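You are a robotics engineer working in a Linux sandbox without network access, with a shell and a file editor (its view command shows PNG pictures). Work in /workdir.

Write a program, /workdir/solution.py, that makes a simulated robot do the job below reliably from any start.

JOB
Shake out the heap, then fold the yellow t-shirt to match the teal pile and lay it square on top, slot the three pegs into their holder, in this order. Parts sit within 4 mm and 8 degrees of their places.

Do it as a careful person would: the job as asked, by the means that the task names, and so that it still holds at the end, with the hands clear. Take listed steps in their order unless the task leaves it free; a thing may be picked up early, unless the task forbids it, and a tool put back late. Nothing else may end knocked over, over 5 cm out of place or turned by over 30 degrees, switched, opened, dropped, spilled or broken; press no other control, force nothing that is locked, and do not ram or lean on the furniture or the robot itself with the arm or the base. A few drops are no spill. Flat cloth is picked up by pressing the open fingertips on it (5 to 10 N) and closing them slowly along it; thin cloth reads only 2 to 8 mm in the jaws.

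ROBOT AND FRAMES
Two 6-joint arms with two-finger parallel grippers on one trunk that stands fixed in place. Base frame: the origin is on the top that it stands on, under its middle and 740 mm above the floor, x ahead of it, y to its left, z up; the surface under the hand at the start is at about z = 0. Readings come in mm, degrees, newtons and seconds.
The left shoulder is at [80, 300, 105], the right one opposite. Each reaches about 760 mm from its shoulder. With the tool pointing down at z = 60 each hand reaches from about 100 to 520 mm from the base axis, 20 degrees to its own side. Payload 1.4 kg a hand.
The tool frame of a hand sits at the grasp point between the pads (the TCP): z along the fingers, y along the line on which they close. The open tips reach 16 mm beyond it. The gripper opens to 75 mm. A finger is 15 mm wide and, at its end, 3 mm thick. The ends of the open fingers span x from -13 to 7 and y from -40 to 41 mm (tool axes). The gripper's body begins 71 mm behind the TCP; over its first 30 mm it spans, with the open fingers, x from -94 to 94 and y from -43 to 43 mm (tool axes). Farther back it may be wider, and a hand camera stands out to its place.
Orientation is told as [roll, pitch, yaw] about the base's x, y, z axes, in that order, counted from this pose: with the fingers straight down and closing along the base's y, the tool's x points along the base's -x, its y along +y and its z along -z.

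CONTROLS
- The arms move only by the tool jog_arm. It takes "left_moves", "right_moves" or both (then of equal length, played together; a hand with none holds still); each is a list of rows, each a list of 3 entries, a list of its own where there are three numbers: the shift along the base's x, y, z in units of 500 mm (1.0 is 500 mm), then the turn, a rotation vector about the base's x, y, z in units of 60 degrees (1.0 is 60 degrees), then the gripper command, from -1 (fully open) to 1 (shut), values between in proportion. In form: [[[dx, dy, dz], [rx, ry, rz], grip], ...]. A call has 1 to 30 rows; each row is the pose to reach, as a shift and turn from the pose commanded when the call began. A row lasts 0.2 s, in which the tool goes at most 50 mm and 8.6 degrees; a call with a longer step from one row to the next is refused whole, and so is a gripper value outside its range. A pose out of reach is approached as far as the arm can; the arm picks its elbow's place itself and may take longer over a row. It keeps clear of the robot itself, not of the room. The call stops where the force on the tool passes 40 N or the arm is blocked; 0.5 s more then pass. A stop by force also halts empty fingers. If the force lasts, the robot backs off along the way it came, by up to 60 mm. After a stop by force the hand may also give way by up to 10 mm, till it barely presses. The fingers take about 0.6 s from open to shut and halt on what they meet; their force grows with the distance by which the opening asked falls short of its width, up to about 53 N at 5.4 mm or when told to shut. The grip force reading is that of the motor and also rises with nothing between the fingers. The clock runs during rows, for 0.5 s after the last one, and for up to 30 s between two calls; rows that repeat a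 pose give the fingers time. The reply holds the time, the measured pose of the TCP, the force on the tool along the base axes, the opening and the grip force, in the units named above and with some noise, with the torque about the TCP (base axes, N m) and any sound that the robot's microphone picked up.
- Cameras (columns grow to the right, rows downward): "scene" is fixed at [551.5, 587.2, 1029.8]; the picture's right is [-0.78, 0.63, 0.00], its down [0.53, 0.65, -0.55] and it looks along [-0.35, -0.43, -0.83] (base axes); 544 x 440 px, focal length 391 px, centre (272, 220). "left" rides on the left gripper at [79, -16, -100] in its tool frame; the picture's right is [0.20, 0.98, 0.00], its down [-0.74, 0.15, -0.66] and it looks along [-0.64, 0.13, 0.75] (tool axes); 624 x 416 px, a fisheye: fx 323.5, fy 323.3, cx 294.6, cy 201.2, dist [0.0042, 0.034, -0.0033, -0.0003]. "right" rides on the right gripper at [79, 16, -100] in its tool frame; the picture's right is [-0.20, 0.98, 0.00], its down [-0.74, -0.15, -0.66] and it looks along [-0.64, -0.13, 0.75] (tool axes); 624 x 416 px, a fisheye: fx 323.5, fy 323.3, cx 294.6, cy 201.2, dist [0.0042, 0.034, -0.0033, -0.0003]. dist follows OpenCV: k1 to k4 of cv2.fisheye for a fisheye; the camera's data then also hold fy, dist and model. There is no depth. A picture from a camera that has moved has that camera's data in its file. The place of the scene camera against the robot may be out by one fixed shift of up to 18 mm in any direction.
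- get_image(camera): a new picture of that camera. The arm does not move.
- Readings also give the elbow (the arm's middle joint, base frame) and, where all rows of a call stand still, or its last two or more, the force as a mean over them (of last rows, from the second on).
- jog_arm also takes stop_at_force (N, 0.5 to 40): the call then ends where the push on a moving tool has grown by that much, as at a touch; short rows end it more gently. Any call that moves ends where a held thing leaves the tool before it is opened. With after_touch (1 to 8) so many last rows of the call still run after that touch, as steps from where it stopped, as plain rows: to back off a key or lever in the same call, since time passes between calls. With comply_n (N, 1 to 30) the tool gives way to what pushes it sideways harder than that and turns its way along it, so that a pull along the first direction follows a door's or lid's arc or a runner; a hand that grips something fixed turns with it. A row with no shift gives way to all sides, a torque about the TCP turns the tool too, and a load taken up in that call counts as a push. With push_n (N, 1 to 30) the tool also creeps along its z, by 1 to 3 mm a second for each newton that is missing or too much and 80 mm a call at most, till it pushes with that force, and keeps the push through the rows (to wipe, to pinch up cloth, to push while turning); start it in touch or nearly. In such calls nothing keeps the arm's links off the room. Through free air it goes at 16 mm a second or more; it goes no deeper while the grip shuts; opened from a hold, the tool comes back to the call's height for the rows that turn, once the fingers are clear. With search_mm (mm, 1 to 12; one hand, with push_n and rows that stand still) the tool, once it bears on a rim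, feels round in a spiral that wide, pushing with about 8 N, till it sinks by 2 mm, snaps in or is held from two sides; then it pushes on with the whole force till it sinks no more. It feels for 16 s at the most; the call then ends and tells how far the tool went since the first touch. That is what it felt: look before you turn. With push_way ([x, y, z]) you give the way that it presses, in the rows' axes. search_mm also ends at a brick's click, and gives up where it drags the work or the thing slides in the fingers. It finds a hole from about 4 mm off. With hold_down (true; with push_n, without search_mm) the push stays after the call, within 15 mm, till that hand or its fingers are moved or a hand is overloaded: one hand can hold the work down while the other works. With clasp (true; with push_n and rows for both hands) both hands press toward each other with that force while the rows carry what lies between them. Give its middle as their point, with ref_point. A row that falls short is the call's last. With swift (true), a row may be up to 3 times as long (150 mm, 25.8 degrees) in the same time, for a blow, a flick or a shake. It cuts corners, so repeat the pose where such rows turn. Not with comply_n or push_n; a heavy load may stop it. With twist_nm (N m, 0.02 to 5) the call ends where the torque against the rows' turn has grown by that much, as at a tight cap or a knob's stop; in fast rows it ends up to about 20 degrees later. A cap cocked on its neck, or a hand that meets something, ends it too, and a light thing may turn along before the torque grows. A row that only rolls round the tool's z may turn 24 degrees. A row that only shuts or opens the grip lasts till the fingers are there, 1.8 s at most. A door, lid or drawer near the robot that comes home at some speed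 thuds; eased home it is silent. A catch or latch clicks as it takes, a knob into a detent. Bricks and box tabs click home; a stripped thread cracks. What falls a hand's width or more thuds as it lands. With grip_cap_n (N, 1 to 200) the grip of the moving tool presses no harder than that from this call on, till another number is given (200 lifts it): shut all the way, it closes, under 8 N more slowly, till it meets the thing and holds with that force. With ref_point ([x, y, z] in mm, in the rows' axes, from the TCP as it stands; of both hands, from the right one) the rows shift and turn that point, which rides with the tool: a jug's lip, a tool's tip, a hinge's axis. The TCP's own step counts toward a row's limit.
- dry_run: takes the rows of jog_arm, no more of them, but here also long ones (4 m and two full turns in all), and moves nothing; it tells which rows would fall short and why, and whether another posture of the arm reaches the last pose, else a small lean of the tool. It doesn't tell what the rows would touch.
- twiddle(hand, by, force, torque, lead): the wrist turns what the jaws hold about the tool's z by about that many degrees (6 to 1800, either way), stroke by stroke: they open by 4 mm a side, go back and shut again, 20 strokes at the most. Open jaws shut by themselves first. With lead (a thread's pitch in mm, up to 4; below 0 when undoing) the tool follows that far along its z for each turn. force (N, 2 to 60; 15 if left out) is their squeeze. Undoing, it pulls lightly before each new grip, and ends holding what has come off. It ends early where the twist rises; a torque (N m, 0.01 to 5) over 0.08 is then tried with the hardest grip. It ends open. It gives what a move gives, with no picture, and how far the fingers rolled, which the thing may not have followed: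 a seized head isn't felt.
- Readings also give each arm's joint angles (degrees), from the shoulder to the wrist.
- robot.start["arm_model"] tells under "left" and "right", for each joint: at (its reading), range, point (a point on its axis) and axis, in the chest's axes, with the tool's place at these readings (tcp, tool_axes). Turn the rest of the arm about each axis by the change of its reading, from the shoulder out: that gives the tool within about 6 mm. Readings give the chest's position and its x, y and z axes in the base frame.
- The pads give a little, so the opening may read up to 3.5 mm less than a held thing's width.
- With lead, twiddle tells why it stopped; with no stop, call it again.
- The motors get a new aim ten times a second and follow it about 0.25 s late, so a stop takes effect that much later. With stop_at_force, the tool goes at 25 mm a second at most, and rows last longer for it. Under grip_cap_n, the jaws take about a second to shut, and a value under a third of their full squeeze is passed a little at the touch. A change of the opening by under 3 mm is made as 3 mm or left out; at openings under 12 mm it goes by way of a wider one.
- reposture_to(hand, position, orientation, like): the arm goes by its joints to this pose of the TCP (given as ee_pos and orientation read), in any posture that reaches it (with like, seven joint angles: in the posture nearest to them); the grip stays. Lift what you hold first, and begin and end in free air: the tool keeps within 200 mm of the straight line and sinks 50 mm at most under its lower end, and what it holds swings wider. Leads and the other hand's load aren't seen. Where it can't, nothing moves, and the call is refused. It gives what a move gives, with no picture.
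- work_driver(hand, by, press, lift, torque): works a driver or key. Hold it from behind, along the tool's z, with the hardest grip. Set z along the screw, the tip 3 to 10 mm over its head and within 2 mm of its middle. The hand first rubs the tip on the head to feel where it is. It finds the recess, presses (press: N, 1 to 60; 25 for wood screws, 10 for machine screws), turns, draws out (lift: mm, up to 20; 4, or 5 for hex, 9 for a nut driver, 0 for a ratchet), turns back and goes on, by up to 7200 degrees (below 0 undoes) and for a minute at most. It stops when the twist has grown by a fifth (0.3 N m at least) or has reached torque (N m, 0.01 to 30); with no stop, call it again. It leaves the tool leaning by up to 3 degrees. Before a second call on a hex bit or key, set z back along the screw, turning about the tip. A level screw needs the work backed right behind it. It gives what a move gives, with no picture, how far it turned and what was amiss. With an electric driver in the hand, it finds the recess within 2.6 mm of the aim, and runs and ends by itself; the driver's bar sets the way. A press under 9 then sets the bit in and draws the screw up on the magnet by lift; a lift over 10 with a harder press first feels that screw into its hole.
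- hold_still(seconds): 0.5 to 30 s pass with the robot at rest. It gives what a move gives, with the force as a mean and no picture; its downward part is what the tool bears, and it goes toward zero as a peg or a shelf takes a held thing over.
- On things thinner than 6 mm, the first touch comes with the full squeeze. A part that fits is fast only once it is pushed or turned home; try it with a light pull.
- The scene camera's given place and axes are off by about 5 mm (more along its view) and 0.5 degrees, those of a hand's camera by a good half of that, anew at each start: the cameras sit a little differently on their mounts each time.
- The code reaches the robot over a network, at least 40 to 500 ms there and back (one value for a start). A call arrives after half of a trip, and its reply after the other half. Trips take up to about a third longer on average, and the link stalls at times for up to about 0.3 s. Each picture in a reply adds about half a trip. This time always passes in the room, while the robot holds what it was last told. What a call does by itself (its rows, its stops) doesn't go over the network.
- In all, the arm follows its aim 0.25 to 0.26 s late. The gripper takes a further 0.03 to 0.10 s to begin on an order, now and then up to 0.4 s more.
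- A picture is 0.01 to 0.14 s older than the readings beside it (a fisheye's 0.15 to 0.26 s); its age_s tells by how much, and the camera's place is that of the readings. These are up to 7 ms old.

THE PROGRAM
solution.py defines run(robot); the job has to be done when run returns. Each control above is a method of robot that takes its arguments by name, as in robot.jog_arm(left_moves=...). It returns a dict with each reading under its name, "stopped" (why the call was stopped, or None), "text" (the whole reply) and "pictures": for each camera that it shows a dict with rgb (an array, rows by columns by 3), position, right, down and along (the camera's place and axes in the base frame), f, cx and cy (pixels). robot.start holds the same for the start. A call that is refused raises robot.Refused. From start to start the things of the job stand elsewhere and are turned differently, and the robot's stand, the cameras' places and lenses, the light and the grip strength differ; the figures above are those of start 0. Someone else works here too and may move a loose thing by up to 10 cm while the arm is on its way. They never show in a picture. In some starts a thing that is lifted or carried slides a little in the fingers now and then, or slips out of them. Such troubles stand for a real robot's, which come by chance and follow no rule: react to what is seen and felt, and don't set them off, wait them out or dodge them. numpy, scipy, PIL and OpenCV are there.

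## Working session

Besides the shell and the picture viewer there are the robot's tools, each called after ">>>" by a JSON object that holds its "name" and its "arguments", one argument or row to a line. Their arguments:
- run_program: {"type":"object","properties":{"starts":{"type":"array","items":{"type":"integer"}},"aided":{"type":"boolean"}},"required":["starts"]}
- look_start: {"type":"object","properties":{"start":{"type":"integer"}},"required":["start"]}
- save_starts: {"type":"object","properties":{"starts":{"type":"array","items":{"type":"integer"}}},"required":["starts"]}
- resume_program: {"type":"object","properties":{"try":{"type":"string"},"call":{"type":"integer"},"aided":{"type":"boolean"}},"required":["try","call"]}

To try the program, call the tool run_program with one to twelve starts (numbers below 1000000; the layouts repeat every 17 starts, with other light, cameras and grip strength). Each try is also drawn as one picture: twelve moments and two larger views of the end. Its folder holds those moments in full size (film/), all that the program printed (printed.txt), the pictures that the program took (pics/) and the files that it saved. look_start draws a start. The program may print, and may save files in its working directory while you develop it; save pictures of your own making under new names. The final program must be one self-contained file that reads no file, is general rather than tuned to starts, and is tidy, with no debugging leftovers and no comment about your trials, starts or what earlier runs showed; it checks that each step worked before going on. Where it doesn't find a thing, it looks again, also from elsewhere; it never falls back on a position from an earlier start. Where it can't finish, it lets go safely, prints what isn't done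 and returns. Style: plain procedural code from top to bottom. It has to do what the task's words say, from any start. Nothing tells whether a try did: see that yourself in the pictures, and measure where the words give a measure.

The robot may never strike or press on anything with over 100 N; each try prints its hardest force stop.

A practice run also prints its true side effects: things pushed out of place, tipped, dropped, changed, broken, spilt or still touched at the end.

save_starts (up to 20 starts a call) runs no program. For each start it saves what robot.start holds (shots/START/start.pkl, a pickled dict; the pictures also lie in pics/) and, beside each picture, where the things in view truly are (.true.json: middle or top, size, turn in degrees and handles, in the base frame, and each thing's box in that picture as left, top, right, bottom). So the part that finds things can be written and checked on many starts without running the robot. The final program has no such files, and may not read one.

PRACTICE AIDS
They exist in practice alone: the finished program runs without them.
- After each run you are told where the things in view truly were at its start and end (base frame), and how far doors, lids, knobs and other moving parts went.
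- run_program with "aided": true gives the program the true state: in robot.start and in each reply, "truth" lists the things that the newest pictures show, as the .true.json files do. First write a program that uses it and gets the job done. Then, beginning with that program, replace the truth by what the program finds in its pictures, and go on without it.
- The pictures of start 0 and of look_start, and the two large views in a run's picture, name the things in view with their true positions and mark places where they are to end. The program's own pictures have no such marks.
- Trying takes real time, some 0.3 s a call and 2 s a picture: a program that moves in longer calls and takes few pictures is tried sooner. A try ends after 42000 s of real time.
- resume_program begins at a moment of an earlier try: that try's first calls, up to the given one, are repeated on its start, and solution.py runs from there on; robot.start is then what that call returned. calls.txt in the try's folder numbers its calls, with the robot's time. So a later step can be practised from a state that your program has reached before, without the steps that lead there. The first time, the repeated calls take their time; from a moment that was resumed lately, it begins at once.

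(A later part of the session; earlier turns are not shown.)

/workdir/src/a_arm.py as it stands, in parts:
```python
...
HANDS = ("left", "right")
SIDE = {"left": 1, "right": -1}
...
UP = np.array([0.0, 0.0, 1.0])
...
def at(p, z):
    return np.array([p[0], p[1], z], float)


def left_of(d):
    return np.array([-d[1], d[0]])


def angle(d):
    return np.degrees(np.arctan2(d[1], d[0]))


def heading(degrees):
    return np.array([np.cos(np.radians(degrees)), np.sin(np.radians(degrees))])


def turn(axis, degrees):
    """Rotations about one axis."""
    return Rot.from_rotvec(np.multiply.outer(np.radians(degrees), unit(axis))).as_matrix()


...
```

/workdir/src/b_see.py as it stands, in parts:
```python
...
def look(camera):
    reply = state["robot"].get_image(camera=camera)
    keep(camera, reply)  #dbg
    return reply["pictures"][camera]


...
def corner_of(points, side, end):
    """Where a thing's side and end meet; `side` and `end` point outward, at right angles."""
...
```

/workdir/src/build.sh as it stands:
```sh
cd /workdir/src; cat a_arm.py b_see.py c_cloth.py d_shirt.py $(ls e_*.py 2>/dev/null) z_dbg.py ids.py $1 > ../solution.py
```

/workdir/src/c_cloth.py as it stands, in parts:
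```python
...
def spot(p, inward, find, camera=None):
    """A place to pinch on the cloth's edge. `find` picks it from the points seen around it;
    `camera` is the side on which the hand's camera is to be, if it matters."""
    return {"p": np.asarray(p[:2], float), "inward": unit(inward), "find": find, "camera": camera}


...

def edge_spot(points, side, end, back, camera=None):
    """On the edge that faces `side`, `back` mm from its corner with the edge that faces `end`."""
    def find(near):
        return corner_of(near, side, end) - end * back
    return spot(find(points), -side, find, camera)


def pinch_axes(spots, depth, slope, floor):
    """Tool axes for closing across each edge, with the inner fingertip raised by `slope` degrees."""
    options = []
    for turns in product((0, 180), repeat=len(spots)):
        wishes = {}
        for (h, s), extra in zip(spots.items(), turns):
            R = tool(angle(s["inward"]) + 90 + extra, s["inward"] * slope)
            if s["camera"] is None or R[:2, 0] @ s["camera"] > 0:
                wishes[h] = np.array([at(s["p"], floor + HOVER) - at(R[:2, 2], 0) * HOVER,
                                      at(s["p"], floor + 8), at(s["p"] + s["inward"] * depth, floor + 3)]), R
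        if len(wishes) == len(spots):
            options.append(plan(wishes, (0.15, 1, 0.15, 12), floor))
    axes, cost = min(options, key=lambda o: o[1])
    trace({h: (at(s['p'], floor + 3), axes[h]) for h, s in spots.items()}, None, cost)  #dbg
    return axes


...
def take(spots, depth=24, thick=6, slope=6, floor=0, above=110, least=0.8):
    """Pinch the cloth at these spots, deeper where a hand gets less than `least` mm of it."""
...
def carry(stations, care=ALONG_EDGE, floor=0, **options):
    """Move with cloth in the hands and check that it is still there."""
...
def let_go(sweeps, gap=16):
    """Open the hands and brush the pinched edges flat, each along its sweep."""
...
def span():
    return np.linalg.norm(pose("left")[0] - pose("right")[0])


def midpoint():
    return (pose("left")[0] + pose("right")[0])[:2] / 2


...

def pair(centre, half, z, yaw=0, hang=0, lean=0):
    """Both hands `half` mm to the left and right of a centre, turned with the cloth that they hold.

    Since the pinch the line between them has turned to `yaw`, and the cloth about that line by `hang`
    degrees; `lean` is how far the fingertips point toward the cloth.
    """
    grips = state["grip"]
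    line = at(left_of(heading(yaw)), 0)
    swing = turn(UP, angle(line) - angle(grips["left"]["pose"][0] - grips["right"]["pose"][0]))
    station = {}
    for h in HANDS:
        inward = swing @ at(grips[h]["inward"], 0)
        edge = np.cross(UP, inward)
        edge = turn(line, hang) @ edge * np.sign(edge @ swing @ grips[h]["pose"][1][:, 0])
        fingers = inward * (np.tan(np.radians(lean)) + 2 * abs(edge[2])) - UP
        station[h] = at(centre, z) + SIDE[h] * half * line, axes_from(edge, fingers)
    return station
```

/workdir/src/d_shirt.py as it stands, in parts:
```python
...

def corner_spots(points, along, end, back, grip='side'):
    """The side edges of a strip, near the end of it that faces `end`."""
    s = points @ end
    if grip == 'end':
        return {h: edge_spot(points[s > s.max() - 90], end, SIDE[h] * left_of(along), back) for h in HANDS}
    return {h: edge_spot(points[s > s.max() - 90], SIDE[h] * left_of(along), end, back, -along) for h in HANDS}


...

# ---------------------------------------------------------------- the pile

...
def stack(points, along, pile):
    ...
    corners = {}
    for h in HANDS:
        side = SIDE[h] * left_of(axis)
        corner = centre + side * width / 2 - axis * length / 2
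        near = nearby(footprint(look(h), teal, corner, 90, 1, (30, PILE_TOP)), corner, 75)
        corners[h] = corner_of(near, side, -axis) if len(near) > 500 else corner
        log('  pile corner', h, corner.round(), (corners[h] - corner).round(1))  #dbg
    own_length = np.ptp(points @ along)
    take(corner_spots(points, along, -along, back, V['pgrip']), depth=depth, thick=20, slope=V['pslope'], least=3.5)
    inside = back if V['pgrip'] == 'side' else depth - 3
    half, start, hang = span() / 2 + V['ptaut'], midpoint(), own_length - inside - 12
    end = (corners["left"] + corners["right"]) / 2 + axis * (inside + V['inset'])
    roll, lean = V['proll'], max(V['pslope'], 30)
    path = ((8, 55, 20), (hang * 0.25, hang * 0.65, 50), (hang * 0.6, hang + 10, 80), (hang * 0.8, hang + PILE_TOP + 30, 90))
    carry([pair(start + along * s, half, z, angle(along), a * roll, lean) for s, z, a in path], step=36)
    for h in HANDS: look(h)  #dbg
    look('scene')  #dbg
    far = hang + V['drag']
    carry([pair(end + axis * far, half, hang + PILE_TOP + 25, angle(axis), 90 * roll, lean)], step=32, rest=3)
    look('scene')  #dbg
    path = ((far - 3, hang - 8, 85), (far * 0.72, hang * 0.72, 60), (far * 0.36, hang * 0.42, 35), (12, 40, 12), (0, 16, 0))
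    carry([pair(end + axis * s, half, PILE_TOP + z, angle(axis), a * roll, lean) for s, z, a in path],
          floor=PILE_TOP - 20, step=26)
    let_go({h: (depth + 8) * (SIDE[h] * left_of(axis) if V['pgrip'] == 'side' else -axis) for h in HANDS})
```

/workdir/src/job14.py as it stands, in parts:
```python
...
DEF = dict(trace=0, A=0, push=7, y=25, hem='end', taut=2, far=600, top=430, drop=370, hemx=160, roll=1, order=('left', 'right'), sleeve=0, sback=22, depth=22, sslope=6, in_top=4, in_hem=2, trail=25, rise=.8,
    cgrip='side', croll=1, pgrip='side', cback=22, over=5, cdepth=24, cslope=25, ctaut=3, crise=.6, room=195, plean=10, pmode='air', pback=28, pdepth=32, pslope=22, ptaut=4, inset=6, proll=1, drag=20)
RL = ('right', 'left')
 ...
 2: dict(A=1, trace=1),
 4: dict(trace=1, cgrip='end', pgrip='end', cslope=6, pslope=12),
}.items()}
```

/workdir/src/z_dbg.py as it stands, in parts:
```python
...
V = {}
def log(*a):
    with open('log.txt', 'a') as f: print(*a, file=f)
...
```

```bash
cd /workdir; python3 src/fake.py 4; grep -E "plan (fold_in_half|stack|push)" /tmp/fk/log.txt | cut -c1-260
```

```text
END 4 219.7 cpu 6 bad [(188.2, 'right', [143.0, -355.0, 140.0], [-12.0, -38.0, 126.0, 88.0, -0.0, -57.0]), (208.5, 'right', [275.0, -297.0, 27.0], [20.0, -5.0, 135.0, 53.0, -10.0, -75.0]), (209.8, 'right', [275.0, -344.0, 27.0], [7.0, -8.0, 137.0, 51.0, -10.0, -88.0]), (211.5, 'right', [273.0, -325.0, 61.0], [13.0, -11.0, 131.0, 61.0, -10.0, -82.0])] gap [(44.7, 26, 186, 57), (46.8, 26, 189, 55), (54.0, 25, 114, 61), (125.8, 0, 112, 19), (173.2, 20, 57, 22)]
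    plan fold_in_half.take.pinch 0.89 l p[582  94   3] q[  -7   57   60   51  -37 -113] x[ 0.2 -0.8  0.6] z[ 0.1 -0.6 -0.8] s0 ex0 r p[582 -38   3] q[ 20  47  73  21  27 -21] x[-0.5 -0.5 -0.7] z[ 0.4  0.6 -0.7] s0 ex0
    plan fold_in_half.carry.planned 0.06 l p[554  92  17] q[  -9   53   60   59  -33 -113] x[ 0.2 -0.8  0.5] z[ 0.  -0.5 -0.8] s0 ex7 r p[547   7  17] q[ 30  45  70  29  15 -31] x[-0.3 -0.7 -0.6] z[ 0.4  0.5 -0.8] s0 ex8
    plan fold_in_half.carry.planned 0.24 l p[549  93  30] q[ -10   55   51   70  -28 -112] x[ 0.2 -0.9  0.5] z[-0.  -0.5 -0.9] s0 ex13 r p[546   6  30] q[ 30  46  63  38  17 -42] x[-0.1 -0.8 -0.6] z[ 0.3  0.5 -0.8] s0 ex21
    plan fold_in_half.carry.planned 0.70 l p[544  94  42] q[ -11   53   52   72  -26 -113] x[ 0.2 -0.9  0.4] z[-0.  -0.4 -0.9] s0 ex24 r p[544   5  42] q[ 28  51  50  52  23 -51] x[-0.  -0.8 -0.6] z[ 0.2  0.5 -0.8] s0 ex37
    plan fold_in_half.carry.planned 0.81 l p[517  94  77] q[ -14   46   52   78  -17 -110] x[ 0.1 -0.9  0.3] z[-0.  -0.3 -1. ] s1 ex13 r p[517   5  77] q[ 26  39  66  45  33 -61] x[ 0.2 -0.7 -0.7] z[ 0.1  0.7 -0.7] s1 ex46
    plan fold_in_half.carry.planned 0.79 l p[474  94 105] q[ -14   39   59   81  -20 -107] x[ 0.1 -0.9  0.3] z[-0.1 -0.3 -0.9] s0 ex13 r p[474   4 105] q[ 30  28  77  42  27 -52] x[ 0.1 -0.8 -0.6] z[ 0.2  0.6 -0.8] s0 ex46
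    plan fold_in_half.carry.planned 0.78 l p[420  94 124] q[ -15   29   71   82  -22 -105] x[ 0.  -0.9  0.3] z[-0.1 -0.3 -0.9] s0 ex13 r p[420   4 124] q[ 34  18  87  42  24 -47] x[ 0.  -0.8 -0.6] z[ 0.2  0.6 -0.8] s0 ex46
    plan fold_in_half.carry.planned 0.79 l p[360  94 132] q[ -18   16   87   79  -22 -106] x[ 0.  -0.9  0.4] z[-0.2 -0.3 -0.9] s0 ex13 r p[360   4 132] q[ 41   6 100  38  19 -40] x[ 0.  -0.8 -0.6] z[ 0.2  0.6 -0.8] s0 ex46
    plan fold_in_half.carry.planned 0.92 l p[300  94 129] q[ -24    7   97   80  -18 -107] x[-0.1 -1.   0.3] z[-0.2 -0.3 -1. ] s0 ex9 r p[300   4 129] q[ 35  14  93  56  44 -40] x[-0.2 -0.7 -0.7] z[-0.2  0.7 -0.7] s0 ex51
    plan fold_in_half.carry.planned 0.54 l p[246  94 115] q[ -34   -6  111   73   -9 -113] x[-0.2 -1.   0.2] z[-0.1 -0.1 -1. ] s0 ex7 r p[246   4 115] q[ 41  30  74  83  40 -23] x[-0.5 -0.8 -0.1] z[-0.5  0.4 -0.8] s0 ex30
    plan fold_in_half.carry.planned 0.44 l p[203  93  92] q[ -39   -9  119   71  -10 -113] x[-0.3 -1.   0.2] z[-0.1 -0.1 -1. ] s0 ex10 r p[203   4  92] q[ 44  31  82  82  47 -30] x[-0.4 -0.9 -0.1] z[-0.6  0.4 -0.7] s0 ex22
    plan fold_in_half.carry.planned 0.58 l p[175  93  62] q[ -41   -4  123   70  -14 -113] x[-0.3 -0.9  0.2] z[-0.3 -0.1 -1. ] s0 ex11 r p[175   4  62] q[ 45  38  87  83  54 -35] x[-0.4 -0.9 -0. ] z[-0.8  0.4 -0.5] s0 ex18
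    plan fold_in_half.carry.planned 0.74 l p[166  93  28] q[ -54    0  123   67    0 -113] x[-0.5 -0.9 -0.1] z[-0.1  0.1 -1. ] s0 ex24 r p[166   4  28] q[ 47  44  86  82  53 -41] x[-0.3 -0.9 -0. ] z[-0.8  0.3 -0.5] s0 ex12
    plan fold_in_half.let_go.planned 0.07 l p[134  93  33] q[ -58    1  123   70   -4 -113] x[-0.6 -0.8 -0. ] z[-0.2  0.2 -1. ] s0 ex4 r p[134   4  39] q[ 49  41  94  80  59 -36] x[-0.4 -0.9  0. ] z[-0.8  0.3 -0.4] s0 ex6
    plan fold_in_half.let_go.planned 0.05 l p[124  93  84] q[ -59   -8  118   79   -4 -113] x[-0.6 -0.8  0. ] z[-0.1  0.1 -1. ] s0 ex6 r p[124   4  90] q[ 51  31  93  83  57 -31] x[-0.4 -0.9  0. ] z[-0.8  0.3 -0.5] s0 ex4
    plan stack.take.pinch 1.89 l p[156  96   3] q[-32  17 127  55 -33 -38] x[-0.8 -0.1  0.6] z[-0.5 -0.3 -0.8] s0 ex0 r p[156 -40   3] q[ 78   3 127  38  -9 -14] x[ 0.  -1.  -0.2] z[ 0.2  0.2 -1. ] s0 ex0
    plan stack.carry.planned 0.04 l p[194  90  17] q[-30  11 125  54 -28 -53] x[-0.8 -0.3  0.5] z[-0.4 -0.3 -0.9] s0 ex6 r p[194 -41  17] q[ 76  -1 130  32 -18 -19] x[ 0.1 -1.  -0.2] z[ 0.4  0.2 -0.9] s0 ex5
    plan stack.carry.planned 0.12 l p[196  91  29] q[-34   2 127  55 -19 -74] x[-0.7 -0.6  0.3] z[-0.2 -0.2 -0.9] s0 ex9 r p[196 -42  30] q[ 83  -1 132  31 -30 -20] x[ 0.2 -1.  -0.1] z[ 0.5  0.2 -0.8] s0 ex9
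    plan stack.carry.planned 0.58 l p[198  92  42] q[-38  -1 124  62 -13 -98] x[-0.5 -0.9  0.2] z[-0.2 -0.1 -1. ] s0 ex10 r p[198 -43  42] q[ 86  -4 135  32 -31 -45] x[ 0.6 -0.8  0.1] z[ 0.5  0.2 -0.8] s0 ex34
    plan stack.carry.planned 0.37 l p[200  93  55] q[ -35    0  122   69  -17 -113] x[-0.1 -1.   0.2] z[-0.3 -0.1 -0.9] s0 ex14 r p[200 -44  55] q[ 86  -7 134  31 -35 -28] x[ 0.3 -0.9 -0.1] z[ 0.6  0.3 -0.8] s0 ex19
    plan stack.carry.planned 0.29 l p[218  93  85] q[ -33   -1  115   74  -16 -113] x[-0.1 -1.   0.2] z[-0.3 -0.2 -1. ] s0 ex14 r p[218 -44  85] q[ 85  -7 131  33 -43 -23] x[ 0.2 -1.  -0.1] z[ 0.7  0.2 -0.7] s0 ex14
    plan stack.carry.planned 0.25 l p[236  93 115] q[ -32    1  105   82  -14 -113] x[-0.1 -1.   0.2] z[-0.2 -0.1 -1. ] s0 ex12 r p[236 -44 115] q[ 83  -5 124  40 -46 -24] x[ 0.2 -1.  -0.1] z[ 0.7  0.2 -0.6] s0 ex10
    plan stack.carry.planned 0.37 l p[267  93 151] q[ -32   -9  106   73   -8 -112] x[-0.2 -1.   0.2] z[ 0.1 -0.2 -1. ] s0 ex16 r p[267 -44 151] q[ 69 -16 122  35 -29 -25] x[ 0.1 -0.9 -0.4] z[ 0.6  0.3 -0.7] s0 ex25
    plan stack.carry.planned 0.29 l p[298  93 187] q[ -33  -22  114   57   -2 -113] x[-0.2 -0.9  0.2] z[ 0.4 -0.3 -0.9] s0 ex19 r p[298 -44 187] q[ 68 -14 117  35 -34 -40] x[ 0.2 -0.9 -0.3] z[ 0.7  0.3 -0.6] s0 ex18
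    plan stack.carry.planned 0.25 l p[316  93 222] q[ -31  -20  107   59   -3 -113] x[-0.2 -0.9  0.3] z[ 0.4 -0.3 -0.8] s0 ex19 r p[316 -44 222] q[ 64 -10 105  43 -32 -40] x[ 0.1 -1.  -0.2] z[ 0.7  0.3 -0.6] s0 ex17
    plan stack.carry.planned 0.25 l p[334  93 257] q[ -29  -16   97   64   -3 -113] x[-0.2 -0.9  0.3] z[ 0.5 -0.3 -0.8] s0 ex19 r p[334 -44 257] q[ 61  -7  95  49 -30 -43] x[ 0.1 -1.  -0.2] z[ 0.7  0.3 -0.6] s0 ex16
    plan stack.carry.planned 0.04 l p[343  35 256] q[ -35   -3   85   67   -6 -113] x[-0.3 -0.9  0.3] z[ 0.4 -0.4 -0.9] s0 ex10 r p[ 346 -101  256] q[ 52 -13  98  53 -24 -50] x[ 0.1 -1.  -0.2] z[ 0.7  0.2 -0.7] s0 ex0
    plan stack.carry.planned 0.12 l p[353 -22 255] q[ -43    4   80   61    0 -113] x[-0.4 -0.9  0.2] z[ 0.4 -0.4 -0.8] s0 ex19 r p[ 358 -159  255] q[ 40 -17  99  57 -16 -59] x[ 0.1 -1.  -0.2] z[ 0.7  0.2 -0.7] s0 ex0
    plan stack.carry.planned 0.23 l p[363 -80 254] q[ -50   11   74   56    8 -113] x[-0.4 -0.9  0.2] z[ 0.5 -0.4 -0.8] s0 ex25 r p[ 370 -216  254] q[ 27 -22 104  55  -9 -72] x[ 0.1 -1.  -0.1] z[ 0.7  0.2 -0.7] s0 ex2
    plan stack.carry.planned 0.31 l p[ 372 -137  253] q[ -59   17   72   46   25 -113] x[-0.4 -0.9  0. ] z[ 0.7 -0.3 -0.6] s0 ex27 r p[ 382 -274  253] q[ 11 -14  92  69   1 -82] x[ 0.1 -1.  -0.1] z[ 0.5  0.1 -0.8] s0 ex2
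    plan stack.carry.planned 0.30 l p[ 382 -195  252] q[ -67   26   71   28   45 -113] x[-0.3 -1.  -0.1] z[ 0.9 -0.3 -0.4] s0 ex23 r p[ 394 -331  252] q[  0 -10  88  72   3 -93] x[ 0.1 -1.  -0. ] z[ 0.5  0.  -0.9] s0 ex1
    plan stack.carry.planned 0.07 l p[ 381 -195  235] q[ -68   25   81   16   50 -113] x[-0.3 -1.  -0. ] z[ 0.9 -0.2 -0.3] s0 ex9 r p[ 393 -331  235] q[  0 -11  93  68   3 -94] x[ 0.1 -1.  -0. ] z[ 0.5  0.  -0.9] s0 ex0
    plan stack.carry.planned 0.23 l p[ 379 -195  219] q[ -70   26   87    6   55 -113] x[-0.2 -1.  -0. ] z[ 0.9 -0.2 -0.3] s0 ex17 r p[ 391 -331  219] q[  0 -12  97  66   2 -94] x[ 0.1 -1.  -0. ] z[ 0.5  0.  -0.9] s0 ex0
    plan stack.carry.planned 0.28 l p[ 327 -200  177] q[ -76   25   97   -1   60 -113] x[-0.2 -1.  -0.1] z[ 0.9 -0.2 -0.3] s0 ex19 r p[ 339 -336  177] q[ -1 -20 110  67   3 -95] x[ 0.1 -1.  -0. ] z[ 0.4  0.  -0.9] s0 ex0
    plan stack.carry.planned 0.33 l p[ 292 -203  151] q[ -80   25  105  -11   62 -113] x[-0.3 -1.  -0.1] z[ 0.9 -0.3 -0.2] s0 ex21 r p[ 304 -339  151] q[ -2 -29 121  65   3 -97] x[ 0.1 -1.  -0. ] z[ 0.4  0.  -0.9] s0 ex0
    plan stack.carry.planned 0.40 l p[ 257 -206  124] q[ -84   27  111  -19   63 -113] x[-0.3 -0.9 -0. ] z[ 0.9 -0.3 -0.2] s0 ex24 r p[ 269 -342  124] q[ -2 -27 123  71   2 -96] x[ 0.1 -1.  -0. ] z[ 0.2  0.  -1. ] s0 ex1
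    plan stack.carry.planned 0.90 l p[ 198 -211   90] q[ -85   20  115   -7   40 -114] x[-0.6 -0.8 -0. ] z[ 0.7 -0.5 -0.5] s0 ex44 r p[ 210 -348   90] q[ -4 -16 123  83   1 -93] x[-0. -1. -0.] z[-0.2  0.  -1. ] s0 ex6
    plan stack.carry.planned 1.10 l p[ 186 -212   66] q[ -84   21  121  -15   33 -113] x[-0.7 -0.7  0. ] z[ 0.6 -0.6 -0.5] s0 ex49 r p[ 198 -349   66] q[ -5  -5 124  83   1 -88] x[-0.1 -1.  -0. ] z[-0.4  0.1 -0.9] s1 ex13
    plan stack.let_go.planned 1.20 l p[ 146 -216   77] q[ -85   17  115   -1   23 -113] x[-0.8 -0.6  0. ] z[ 0.5 -0.6 -0.6] s0 ex9 r p[ 158 -352   73] q[-11  -6 126  86   2 -69] x[-0.5 -0.8  0.1] z[-0.4  0.1 -0.9] s21 ex25
    plan stack.let_go.planned 2.63 l p[ 134 -217  128] q[ -85   13  107   13   19 -113] x[-0.8 -0.6  0.1] z[ 0.4 -0.7 -0.6] s0 ex12 r p[ 146 -353  124] q[-12 -38 126  88   0 -57] x[-0.7 -0.7 -0. ] z[ 0.1 -0.  -1. ] s36 ex37
```

```bash
cd /workdir/src; python3 - <<'E'
s=open('c_cloth.py').read()
a=s.index('def edge_spot'); b=s.index('def pinch_axes')
s=s[:a]+'''def edge_spot(points, side, end, back, camera=None, slant=0):
    """On the edge that faces `side`, `back` mm from its corner with the edge that faces `end`;
    the pinch goes in by `slant` degrees askew, toward the diagonal."""
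    def find(near):
        return corner_of(near, side, end) - end * back
    return spot(find(points), -heading(slant) @ [side, end], find, camera)


'''+s[b:]
s=s.replace("def pair(centre, half, z, yaw=0, hang=0, lean=0):","def pair(centre, half, z, yaw=0, hang=0, lean=10):")
s=s.replace('''        inward = swing @ at(grips[h]["inward"], 0)
        edge = np.cross(UP, inward)
        edge = turn(line, hang) @ edge * np.sign(edge @ swing @ grips[h]["pose"][1][:, 0])
        fingers = inward * (np.tan(np.radians(lean)) + 2 * abs(edge[2])) - UP
''','''        inward = at(grips[h]["inward"], 0)
        edge = np.cross(UP, inward)
        edge = turn(line, hang) @ swing @ edge * np.sign(edge @ grips[h]["pose"][1][:, 0])
        fingers = turn(line, hang) @ swing @ inward * np.tan(np.radians(lean)) - UP
''')
open('c_cloth.py','w').write(s)
s=open('d_shirt.py').read()
a=s.index('def corner_spots'); b=s.index('# ---------------------------------------------------------------- the pile')
s=s[:a]+'''def corner_spots(points, along, end, back=0, slant=0):
    """The side edges of a strip, near the end of it that faces `end`."""
    s = points @ end
    return {h: edge_spot(points[s > s.max() - 90], SIDE[h] * left_of(along), end, back, -along, slant) for h in HANDS}


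def fold_in_half(points, along):
    """Lay the shoulders on the hem."""
    shoulders, hem = [np.mean([s["p"] for s in corner_spots(points, along, end).values()], 0) for end in (along, -along)]
    slant = heading(V['cslant'])
    take(corner_spots(points, along, along, V['cback'], V['cslant']), depth=V['cdepth'], thick=12, slope=V['cslope'], least=2.2)
    half, start = span() / 2 + V['ctaut'], midpoint()
    inside = V['cback'] + slant[1] * (V['cdepth'] - 3)
    way = hem - shoulders + along * (2 * inside - V['over'])
    log('  half fold', way, half)  #dbg
    carry([pair(start + way * (1 - np.cos(np.pi * t)) / 2, half,
                4 + 24 * t + np.linalg.norm(way) / 2 * V['crise'] * np.sin(np.pi * t), angle(along), -180 * t * V['croll'], 25)
           for t in np.linspace(0, 1, 11)[1:]], step=32)
    look('scene')  #dbg
    let_go({h: (V['cdepth'] + 8) * slant @ [SIDE[h] * left_of(along), -along] for h in HANDS})


'''+s[b:]
s=s.replace("take(corner_spots(points, along, -along, back, V['pgrip']),","slant = heading(V['pslant'])\n    take(corner_spots(points, along, -along, back, V['pslant']),")
s=s.replace("inside = back if V['pgrip'] == 'side' else depth - 3","inside = back + slant[1] * (depth - 3)")
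s=s.replace("(depth + 8) * (SIDE[h] * left_of(axis) if V['pgrip'] == 'side' else -axis)","(depth + 8) * slant @ [SIDE[h] * left_of(axis), -axis]")
open('d_shirt.py','w').write(s)
s=open('job14.py').read()
s=s.replace("cgrip='side', croll=1, pgrip='side', cback=22, over=5, cdepth=24, cslope=25,","cslant=45, croll=1, pslant=0, cback=0, over=5, cdepth=34, cslope=15,").replace("proll=1","proll=.3")
s=s.replace("cgrip='end', pgrip='end', cslope=6, pslope=12","cslant=0, cback=14, cdepth=24, croll=.15, pslant=30, pback=10, pdepth=38, hem='side', roll=.4")
open('job14.py','w').write(s)
E
cd ..; sh src/build.sh job14.py; python3 src/fake.py 1; grep -E "plan (fold_in_half|stack|push)" /tmp/fk/log.txt | cut -c10-260
```

```text
END 1 225.3 cpu 6 bad [(212.6, 'right', [276.0, -263.0, 27.0], [27.0, -1.0, 131.0, 54.0, -9.0, -68.0]), (213.9, 'right', [276.0, -315.0, 27.0], [15.0, -6.0, 136.0, 52.0, -10.0, -81.0]), (215.2, 'right', [276.0, -368.0, 27.0], [1.0, -9.0, 138.0, 50.0, -10.0, -95.0]), (216.9, 'right', [274.0, -349.0, 61.0], [6.0, -12.0, 132.0, 60.0, -10.0, -90.0])] gap [(57.6, 23, 117, 61), (73.8, 68, 46, 59), (77.7, 70, 47, 8), (131.6, 28, 90, 47)]
fold_in_half.take.pinch 0.26 l p[580 112   3] q[-12  50  64  39 -29  19] x[-0.7  0.4 -0.6] z[ 0.3 -0.6 -0.8] s0 ex0 r p[582 -68   3] q[ 16  51  63  34  29 -14] x[-0.7 -0.4 -0.6] z[ 0.3  0.6 -0.7] s0 ex0
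fold_in_half.carry.planned 0.06 l p[549  92  23] q[-18  46  63  47 -20  20] x[-0.7  0.5 -0.5] z[ 0.3 -0.4 -0.9] s0 ex6 r p[549 -43  23] q[ 22  48  61  43  20 -14] x[-0.7 -0.5 -0.5] z[ 0.3  0.5 -0.8] s0 ex7
fold_in_half.carry.planned 0.19 l p[544  94  42] q[-19  51  48  62 -17  24] x[-0.6  0.6 -0.4] z[ 0.2 -0.4 -0.9] s0 ex12 r p[544 -45  42] q[ 23  52  48  56  20 -17] x[-0.7 -0.6 -0.5] z[ 0.2  0.5 -0.9] s0 ex17
fold_in_half.carry.planned 0.02 l p[517  94  76] q[-18  46  50  68 -24  32] x[-0.6  0.7 -0.5] z[ 0.1 -0.5 -0.9] s0 ex3 r p[517 -45  76] q[ 24  47  48  63  22 -25] x[-0.6 -0.7 -0.5] z[ 0.2  0.5 -0.9] s0 ex4
fold_in_half.carry.planned 0.01 l p[475  94 104] q[-17  37  60  70 -34  43] x[-0.4  0.7 -0.5] z[ 0.  -0.6 -0.8] s0 ex2 r p[475 -45 104] q[ 23  39  57  66  32 -36] x[-0.4 -0.7 -0.5] z[ 0.   0.6 -0.8] s0 ex2
fold_in_half.carry.planned 0.03 l p[421  94 123] q[-17  27  73  71 -41  57] x[-0.3  0.7 -0.6] z[-0.1 -0.7 -0.7] s0 ex4 r p[421 -45 123] q[ 23  29  71  66  40 -49] x[-0.2 -0.7 -0.6] z[-0.1  0.7 -0.7] s0 ex4
fold_in_half.carry.planned 0.04 l p[362  94 131] q[-19  16  87  72 -43  71] x[-0.   0.7 -0.7] z[-0.2 -0.7 -0.7] s0 ex3 r p[362 -45 131] q[ 26  18  84  66  42 -61] x[-0.  -0.7 -0.7] z[-0.2  0.7 -0.7] s0 ex3
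fold_in_half.carry.planned 0.03 l p[303  94 127] q[-24   4 100  71 -41  80] x[ 0.2  0.7 -0.7] z[-0.2 -0.6 -0.8] s0 ex2 r p[303 -45 127] q[ 32   7  97  64  40 -71] x[ 0.2 -0.7 -0.7] z[-0.2  0.6 -0.7] s0 ex1
fold_in_half.carry.planned 0.03 l p[250  94 114] q[-33  -7 113  66 -34  82] x[ 0.4  0.7 -0.6] z[-0.2 -0.5 -0.8] s0 ex1 r p[250 -45 114] q[ 41  -3 109  59  33 -73] x[ 0.4 -0.7 -0.6] z[-0.2  0.5 -0.8] s0 ex0
fold_in_half.carry.planned 0.03 l p[208  94  91] q[-45 -17 125  58 -24  78] x[ 0.6  0.7 -0.4] z[-0.1 -0.5 -0.9] s0 ex2 r p[208 -45  91] q[ 54 -10 120  52  22 -70] x[ 0.6 -0.7 -0.4] z[-0.1  0.5 -0.9] s0 ex1
fold_in_half.carry.planned 0.21 l p[181  94  61] q[-59 -12 126  59 -13  74] x[ 0.7  0.7 -0.3] z[-0.1 -0.2 -1. ] s0 ex2 r p[181 -45  61] q[ 52 -13 131  44  32 -76] x[ 0.6 -0.6 -0.6] z[-0.3  0.5 -0.8] s0 ex22
fold_in_half.carry.planned 0.72 l p[171  94  28] q[-72  -7 131  51   3  57] x[ 0.6  0.8 -0. ] z[ 0.1 -0.1 -1. ] s6 ex6 r p[171 -45  28] q[ 54   4 121  52  31 -72] x[ 0.5 -0.7 -0.5] z[-0.4  0.3 -0.9] s1 ex32
fold_in_half.let_go.planned 0.42 l p[142 124  33] q[-75  -2 126  64   0  51] x[0.6 0.8 0.1] z[-0.   0.1 -1. ] s4 ex6 r p[142 -74  33] q[ 46   5 124  62  44 -82] x[ 0.3 -0.7 -0.6] z[-0.6  0.4 -0.7] s0 ex13
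fold_in_half.let_go.planned 0.04 l p[133 133  84] q[-79 -14 123  71   3  49] x[0.6 0.8 0. ] z[ 0.  0. -1.] s0 ex3 r p[133 -83  84] q[ 55 -10 121  67  32 -72] x[ 0.5 -0.7 -0.5] z[-0.4  0.3 -0.8] s0 ex1
stack.take.pinch 0.04 l p[188 118   3] q[-29   9 129  50 -27 -21] x[-0.9  0.2  0.3] z[-0.3 -0.3 -0.9] s0 ex0 r p[188 -71   3] q[ 41   1 133  37  21  39] x[-1.  -0.1  0.1] z[-0.1  0.4 -0.9] s0 ex0
stack.carry.planned 0.02 l p[196  89  55] q[-33  -5 128  50 -26 -35] x[-1.   0.   0.2] z[-0.2 -0.4 -0.9] s0 ex3 r p[196 -40  55] q[ 42  -4 128  39  25  47] x[-1.   0.   0.1] z[-0.1  0.5 -0.9] s0 ex0
stack.carry.planned 0.02 l p[232  89 114] q[-24  -2 116  61 -36 -31] x[-1.  -0.   0.2] z[-0.2 -0.6 -0.8] s0 ex2 r p[232 -40 114] q[ 31   0 115  52  37  42] x[-1.   0.   0.2] z[-0.2  0.6 -0.8] s0 ex2
stack.carry.planned 0.03 l p[263  89 150] q[-18   6 103  72 -42 -26] x[-1.  -0.   0.3] z[-0.2 -0.6 -0.7] s0 ex2 r p[263 -40 150] q[ 26   7 103  63  43  38] x[-0.9  0.   0.3] z[-0.2  0.7 -0.7] s0 ex2
stack.carry.planned 0.04 l p[294  89 186] q[-15  13  88  83 -46 -25] x[-0.9 -0.   0.4] z[-0.2 -0.7 -0.7] s0 ex4 r p[294 -40 186] q[22 14 89 73 48 36] x[-0.9  0.   0.4] z[-0.2  0.7 -0.7] s0 ex3
stack.carry.planned 0.06 l p[311  89 221] q[-11  12  86  83 -54 -25] x[-0.9 -0.1  0.4] z[-0.2 -0.8 -0.6] s0 ex6 r p[311 -40 221] q[20 19 77 83 51 34] x[-0.9  0.   0.4] z[-0.3  0.7 -0.6] s0 ex3
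stack.carry.planned 0.12 l p[329  89 256] q[ -9  12  80  83 -57 -31] x[-0.9 -0.1  0.4] z[-0.1 -0.8 -0.5] s0 ex10 r p[329 -40 256] q[18 19 72 83 56 37] x[-0.9  0.1  0.4] z[-0.2  0.8 -0.6] s0 ex4
stack.carry.planned 0.04 l p[339  31 255] q[-19  18  72  78 -54 -43] x[-0.9 -0.1  0.4] z[-0.1 -0.8 -0.6] s0 ex1 r p[341 -97 255] q[ 7 13 79 83 58 30] x[-0.9  0.2  0.4] z[-0.1  0.8 -0.5] s0 ex8
stack.carry.planned 0.14 l p[348 -26 254] q[-27  25  63  73 -51 -53] x[-0.9 -0.1  0.4] z[-0.2 -0.8 -0.6] s0 ex1 r p[ 354 -155  254] q[-4 10 84 83 60 22] x[-0.9  0.3  0.3] z[ 0.1  0.9 -0.5] s0 ex17
stack.carry.planned 0.33 l p[358 -84 253] q[-33  32  53  68 -50 -64] x[-0.9 -0.1  0.4] z[-0.2 -0.8 -0.6] s0 ex0 r p[ 366 -213  253] q[-15   8  86  83  60  16] x[-0.9  0.4  0.2] z[ 0.3  0.8 -0.5] s0 ex28
stack.carry.planned 0.60 l p[ 368 -142  252] q[-37  38  48  57 -50 -75] x[-0.9 -0.1  0.4] z[-0.2 -0.8 -0.5] s0 ex1 r p[ 379 -270  252] q[-25   8  85  83  60  14] x[-0.8  0.5  0.2] z[ 0.4  0.8 -0.5] s0 ex38
stack.carry.planned 0.92 l p[ 378 -200  251] q[-42  42  48  41 -45 -87] x[-0.9 -0.1  0.4] z[-0.1 -0.9 -0.5] s0 ex3 r p[ 391 -328  251] q[-33  11  81  83  59  10] x[-0.8  0.6  0.1] z[ 0.5  0.7 -0.5] s0 ex49
stack.carry.planned 0.09 l p[ 377 -200  240] q[-42  42  48  41 -46 -86] x[-0.9 -0.1  0.4] z[-0.1 -0.9 -0.5] s0 ex0 r p[ 390 -328  240] q[-32  11  80  83  55   7] x[-0.8  0.6  0. ] z[ 0.5  0.7 -0.6] s0 ex16
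stack.carry.planned 0.35 l p[ 376 -200  229] q[-42  43  48  42 -45 -84] x[-0.9 -0.1  0.4] z[-0.1 -0.9 -0.5] s0 ex1 r p[ 389 -328  229] q[-33  13  82  83  57   3] x[-0.8  0.6  0. ] z[ 0.5  0.7 -0.5] s0 ex30
stack.carry.planned 0.76 l p[ 375 -200  218] q[-42  44  49  43 -46 -83] x[-0.9 -0.1  0.4] z[-0.1 -0.9 -0.5] s0 ex2 r p[ 388 -328  218] q[-30  13  80  83  51   0] x[-0.9  0.5 -0.1] z[ 0.4  0.7 -0.6] s0 ex46
stack.carry.planned 0.42 l p[ 323 -205  177] q[-48  43  49  53 -36 -75] x[-0.9 -0.1  0.3] z[-0.1 -0.7 -0.7] s0 ex1 r p[ 336 -333  177] q[-24   5  88  83  29 -13] x[-1.   0.2 -0.2] z[ 0.3  0.4 -0.9] s0 ex33
stack.carry.planned 0.17 l p[ 288 -209  150] q[-54  43  49  58 -28 -72] x[-1.  -0.1  0.2] z[-0.1 -0.6 -0.8] s0 ex1 r p[ 301 -337  150] q[-16   1  94  83  13 -17] x[-1.  -0.  -0.1] z[ 0.1  0.2 -1. ] s0 ex20
stack.carry.planned 0.06 l p[ 253 -213  124] q[-59  44  49  62 -21 -72] x[-1.  -0.1  0.2] z[-0.1 -0.5 -0.8] s0 ex0 r p[ 266 -341  124] q[-17   0 102  83  11 -22] x[-1.  -0.1  0. ] z[-0.   0.2 -1. ] s0 ex9
stack.carry.planned 0.02 l p[ 195 -219   90] q[-68  42  58  58 -11 -75] x[-1.  -0.1  0.1] z[-0.  -0.4 -0.9] s0 ex1 r p[ 208 -347   90] q[-28  -2 116  83  16 -34] x[-1.  -0.1  0.1] z[-0.1  0.4 -0.9] s0 ex2
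stack.carry.planned 0.01 l p[ 183 -220   66] q[-70  40  66  51  -6 -77] x[-1.  -0.1  0. ] z[ 0.  -0.4 -0.9] s0 ex1 r p[ 196 -348   66] q[-34  -2 123  79  20 -44] x[-1.  -0.1  0. ] z[-0.1  0.5 -0.9] s0 ex1
stack.let_go.planned 0.01 l p[ 179 -180   73] q[-69  31  77  50  -7 -76] x[-1.  -0.1  0. ] z[ 0.  -0.4 -0.9] s0 ex1 r p[ 200 -388   74] q[-41   4 115  83  18 -50] x[-1.  -0.1  0. ] z[-0.1  0.5 -0.9] s0 ex0
stack.let_go.planned 0.21 l p[ 177 -168  124] q[-69  27  73  57  -7 -75] x[-1.  -0.1  0. ] z[ 0.  -0.4 -0.9] s0 ex0 r p[ 202 -400  125] q[-43 -12 112  84  16 -45] x[-1.  -0.  -0.2] z[ 0.1  0.2 -1. ] s0 ex11
```

```bash
cd /workdir; grep -l -i "peg" runs/*/solution.py | head -20; ls pics start0 start0/pics shots/1 shots/1/pics; ls runs/009_start1 runs/010_start1 runs/007_start1 runs/008_start2| head -120
```

```text
runs/003_start11/solution.py
runs/003_start3/solution.py
runs/003_start4/solution.py
runs/003_start6/solution.py
runs/003_start9/solution.py
pics:

shots/1:
pics
start.pkl

shots/1/pics:
000_left.json
000_left.png
000_left.true.json
000_right.json
000_right.png
000_right.true.json
000_scene.json
000_scene.png
000_scene.true.json

start0:
pics

start0/pics:
000_left.json
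000_left.png
000_right.json
000_right.png
000_scene.json
000_scene.png
runs/007_start1:
calls.txt
film
film.png
pics
printed.txt
solution.py

runs/008_start2:
calls.txt
film
film.png
pics
printed.txt
solution.py

runs/009_start1:
calls.txt
film
film.png
pics
printed.txt
solution.py

runs/010_start1:
calls.txt
film
film.png
log.txt
pics
printed.txt
solution.py
v004_after_right.jpg
```

```bash
cd /workdir; grep -n -i -A28 "def .*peg" runs/003_start3/solution.py | head -80; cat runs/003_start3/printed.txt | tail -40; ls runs/003_start3 runs/003_start3/pics runs/003_start3/film
```

```text
156:def pegs(robot):
157-    ho=truth('holder')[0]; P=truth('red peg'); te=truth('teal')[0]
158-    for p,yaw in (((330,-450,200),0),((420,-450,150),0),((450,-420,110),0),((250,-480,150),0),((300,-420,150),-60),((300,-560,150),40)):
159-        go('view',right=(p,yaw),grip=75); look('right')
160-    c=np.array(P[0]['centre']); yaw=P[0]['yaw']-90
161-    go('over',right=(c+(0,0,60),yaw),grip=36); look('right')
162-    go('down',right=(c+(0,0,12),yaw)); look('right')
163-    jaws('close',['right'],0); look('right')
164-    go('up',right=(c+(0,0,60),yaw)); look('right')
165-    c=np.array(ho['centre']); yaw=ho['yaw']-90
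166-    go('over',right=(c+(0,0,70),yaw)); look('right')
167-    go('over',right=(c+(0,0,40),yaw)); look('right')
168-    go('down',right=(c+(0,0,10),yaw),stop_at_force=8); look('right')
169-    jaws('open',['right'],24); look('right')
170-    go('up',right=(c+(0,0,80),yaw)); look('right','scene')
171-    for p in ((300,-250),(450,-200),(200,-100),(400,0)):
172-        go('over',right=((*p,60),0),grip=40)
173-        go('near',right=((*p,30),0))
174-        go('touch',right=((*p,0),0),stop_at_force=6); look('right','scene')
175-        jaws('press',['right'],40,40,40,40,40,push_n=6)
176-        go('up',right=((*p,60),0))
177-def run(robot):
178-    init(robot); i=which(robot)
179-    if i in(3,4): sleeves(robot)
180-    if i==6: one(robot,'neck')
181-    if i==11: one(robot,'sleeve')
182-    if i==9: pegs(robot)
    right [381.9, 98.1, 119.5] [14.8, -11.5, -1.2] F [-5.1, -5.1, -0.8] w 40.0 0.1
  TRUTH {'centre': [357.0, 186.0, 33.0], 'corners': [[283.0, 285.0, 5.0], [257.0, 235.0, 1.0], [385.0, 74.0, 6.0], [451.0, 168.0, 18.0]], 'top_z': 115.0, 'own_corners': [[292.0, 183.0, 2.0], [347.0, 181.0, 1.0], [385.0, 88.0, 1.0], [300.0, 264.0, 6.0]], 'lies_open': 0.2, 'neck': [439.0, 180.0, 2.0]}
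down t 5.9 stop None wall 69 
    left [304.6, 258.5, 20.6] [-0.2, -0.1, 0.1] F [-0.6, 0.3, 7.2] w 39.8 0.0
    right [382.7, 96.3, 23.2] [6.7, -4.9, -0.3] F [-1.7, -2.2, 3.3] w 40.0 0.0
pinch t 8.8 stop None wall 205 
    left [303.6, 256.1, 20.2] [-0.6, -0.1, 0.2] F [2.4, -0.4, 8.3] w 4.4 53.5
pinch t 15.9 stop None wall 440 
    right [383.9, 100.7, 23.4] [7.9, -4.6, -0.7] F [2.4, 4.1, 11.0] w 3.6 6.2
lift t 18.9 stop None wall 515 
    left [379.0, 231.7, 465.8] [-25.0, -63.9, 15.8] F [-0.5, -0.8, -4.4] w 4.4 54.0
    right [378.4, -135.3, 463.7] [47.4, -55.2, -27.1] F [-1.6, 0.5, -4.1] w 2.2 54.1
  TRUTH {'centre': [405.0, 94.0, 377.0], 'corners': [[443.0, 260.0, 455.0], [376.0, 240.0, 439.0], [380.0, -137.0, 447.0], [406.0, -141.0, 468.0]], 'top_z': 494.0, 'own_corners': [[410.0, 231.0, 190.0], [392.0, -39.0, 176.0], [400.0, -132.0, 444.0], [389.0, 232.0, 453.0]], 'lies_open': 0.15, 'neck': [421.0, 104.0, 374.0]}
shake t 21.7 stop None wall 586 
    left [380.6, 233.5, 468.6] [-25.6, -64.1, 15.9] F [1.5, 0.8, 3.2] w 4.4 54.1
    right [377.2, -136.7, 467.5] [47.1, -55.5, -26.3] F [-2.2, -0.1, -5.1] w 2.2 53.6
  TRUTH {'centre': [396.0, 95.0, 380.0], 'corners': [[378.0, 242.0, 442.0], [378.0, -138.0, 451.0], [404.0, -141.0, 472.0], [440.0, 263.0, 453.0]], 'top_z': 496.0, 'own_corners': [[393.0, 240.0, 193.0], [361.0, -42.0, 181.0], [398.0, -133.0, 448.0], [391.0, 234.0, 455.0]], 'lies_open': 0.18, 'neck': [414.0, 105.0, 375.0]}
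spread t 22.8 stop None wall 610 
    left [379.6, 251.3, 468.3] [-28.4, -63.5, 16.7] F [1.4, -5.4, 1.9] w 4.4 54.1
    right [374.2, -155.0, 465.0] [48.3, -54.1, -25.8] F [1.5, 6.3, 4.0] w 2.2 54.2
  TRUTH {'centre': [398.0, 94.0, 387.0], 'corners': [[377.0, 256.0, 441.0], [375.0, -154.0, 448.0], [400.0, -155.0, 469.0], [438.0, 265.0, 444.0]], 'top_z': 492.0, 'own_corners': [[409.0, 224.0, 194.0], [369.0, -47.0, 194.0], [395.0, -148.0, 445.0], [389.0, 248.0, 454.0]], 'lies_open': 0.16, 'neck': [413.0, 96.0, 385.0]}
spread t 24.1 stop None wall 636 
    left [376.7, 263.6, 467.5] [-32.6, -62.6, 17.3] F [-1.2, -11.1, -3.7] w 4.6 54.0
    right [371.2, -169.0, 467.4] [51.3, -53.3, -25.3] F [0.6, 9.3, 1.9] w 2.2 54.2
  TRUTH {'centre': [396.0, 92.0, 392.0], 'corners': [[419.0, 281.0, 456.0], [374.0, 267.0, 440.0], [371.0, -166.0, 451.0], [394.0, -169.0, 466.0]], 'top_z': 492.0, 'own_corners': [[410.0, 213.0, 198.0], [386.0, -50.0, 203.0], [391.0, -159.0, 448.0], [386.0, 258.0, 454.0]], 'lies_open': 0.13, 'neck': [407.0, 90.0, 393.0]}
spread t 25.4 stop None wall 664 
    left [370.4, 273.6, 468.9] [-38.1, -61.5, 18.3] F [0.4, -16.9, -3.9] w 4.8 54.0
    right [366.2, -183.4, 471.7] [55.0, -52.7, -24.8] F [2.1, 15.8, 4.2] w 2.4 53.9
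  TRUTH {'centre': [385.0, 90.0, 398.0], 'corners': [[414.0, 283.0, 454.0], [368.0, 274.0, 441.0], [366.0, -179.0, 456.0], [388.0, -179.0, 473.0]], 'top_z': 493.0, 'own_corners': [[394.0, 206.0, 205.0], [368.0, -50.0, 213.0], [385.0, -170.0, 454.0], [379.0, 265.0, 455.0]], 'lies_open': 0.15, 'neck': [398.0, 84.0, 402.0]}
lay t 29.2 stop None wall 735 
    left [557.7, 269.9, 35.0] [1.0, -9.2, -1.7] F [-4.3, -9.5, 0.6] w 4.4 54.0
    right [565.7, -170.0, 41.5] [3.0, -14.6, -0.6] F [-1.6, 10.9, 10.7] w 2.2 54.2
  TRUTH {'centre': [497.0, 91.0, 9.0], 'corners': [[578.0, 279.0, 14.0], [333.0, 231.0, 22.0], [333.0, -60.0, 3.0], [571.0, -167.0, 15.0]], 'top_z': 34.0, 'own_corners': [[341.0, 235.0, 3.0], [343.0, -41.0, 2.0], [553.0, -169.0, 1.0], [551.0, 264.0, 17.0]], 'lies_open': 0.6, 'neck': [497.0, 85.0, 2.0]}
open t 30.6 stop stopped in row 1 (right hand): the force on the tool passed its limit at 44 N (the readings are from after the stop); the commanded pose is now the measured one wall 760 ['stops so far: 1, the hardest at 44 N', 'stopped in row 1 (right hand): the force on the tool passed its limit at 44 N (the readings are from after the stop); the commanded pose is now the measured one']
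    left [554.9, 303.0, 35.3] [9.5, -8.2, -1.9] F [-2.3, 0.5, -0.8] w 49.6 0.0
    right [587.8, -179.4, 70.8] [2.6, -21.7, -0.8] F [-4.9, -1.7, 3.5] w 49.8 0.1
away t 33.4 stop None wall 782 ['stops so far: 1, the hardest at 44 N']
    left [300.2, 402.1, 250.1] [18.1, -9.1, -41.1] F [-1.3, -0.2, -2.7] w 49.6 0.1
    right [288.0, -403.2, 243.7] [-18.9, -6.1, 40.2] F [-0.3, -0.6, 1.1] w 49.8 0.1
  TRUTH {'centre': [497.0, 40.0, 6.0], 'corners': [[351.0, 235.0, 2.0], [302.0, -59.0, 2.0], [562.0, -188.0, 12.0], [603.0, 219.0, -20.0]], 'top_z': 34.0, 'own_corners': [[351.0, 235.0, 2.0], [316.0, -43.0, 2.0], [561.0, -178.0, 1.0], [609.0, 198.0, -20.0]], 'lies_open': 0.61, 'neck': [481.0, 35.0, 2.0]}
runs/003_start3:
calls.txt
film
film.png
log.pkl
pics
printed.txt
solution.py

runs/003_start3/film:
00_0s.png
01_4s.png
02_16s.png
03_19s.png
04_22s.png
05_23s.png
06_23s.png
07_24s.png
08_26s.png
09_29s.png
10_34s.png
11_34s.png

runs/003_start3/pics:
000_left.json
000_left.png
000_right.json
000_right.png
000_scene.json
000_scene.png
002_scene.json
002_scene.png
003_left.json
003_left.png
004_right.json
004_right.png
010_scene.json
010_scene.png
011_left.json
011_left.png
012_right.json
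012_right.png
014_scene.json
014_scene.png
016_scene.json
016_scene.png
018_scene.json
018_scene.png
020_scene.json
020_scene.png
022_scene.json
022_scene.png
025_scene.json
025_scene.png
026_left.json
026_left.png
027_right.json
027_right.png
```

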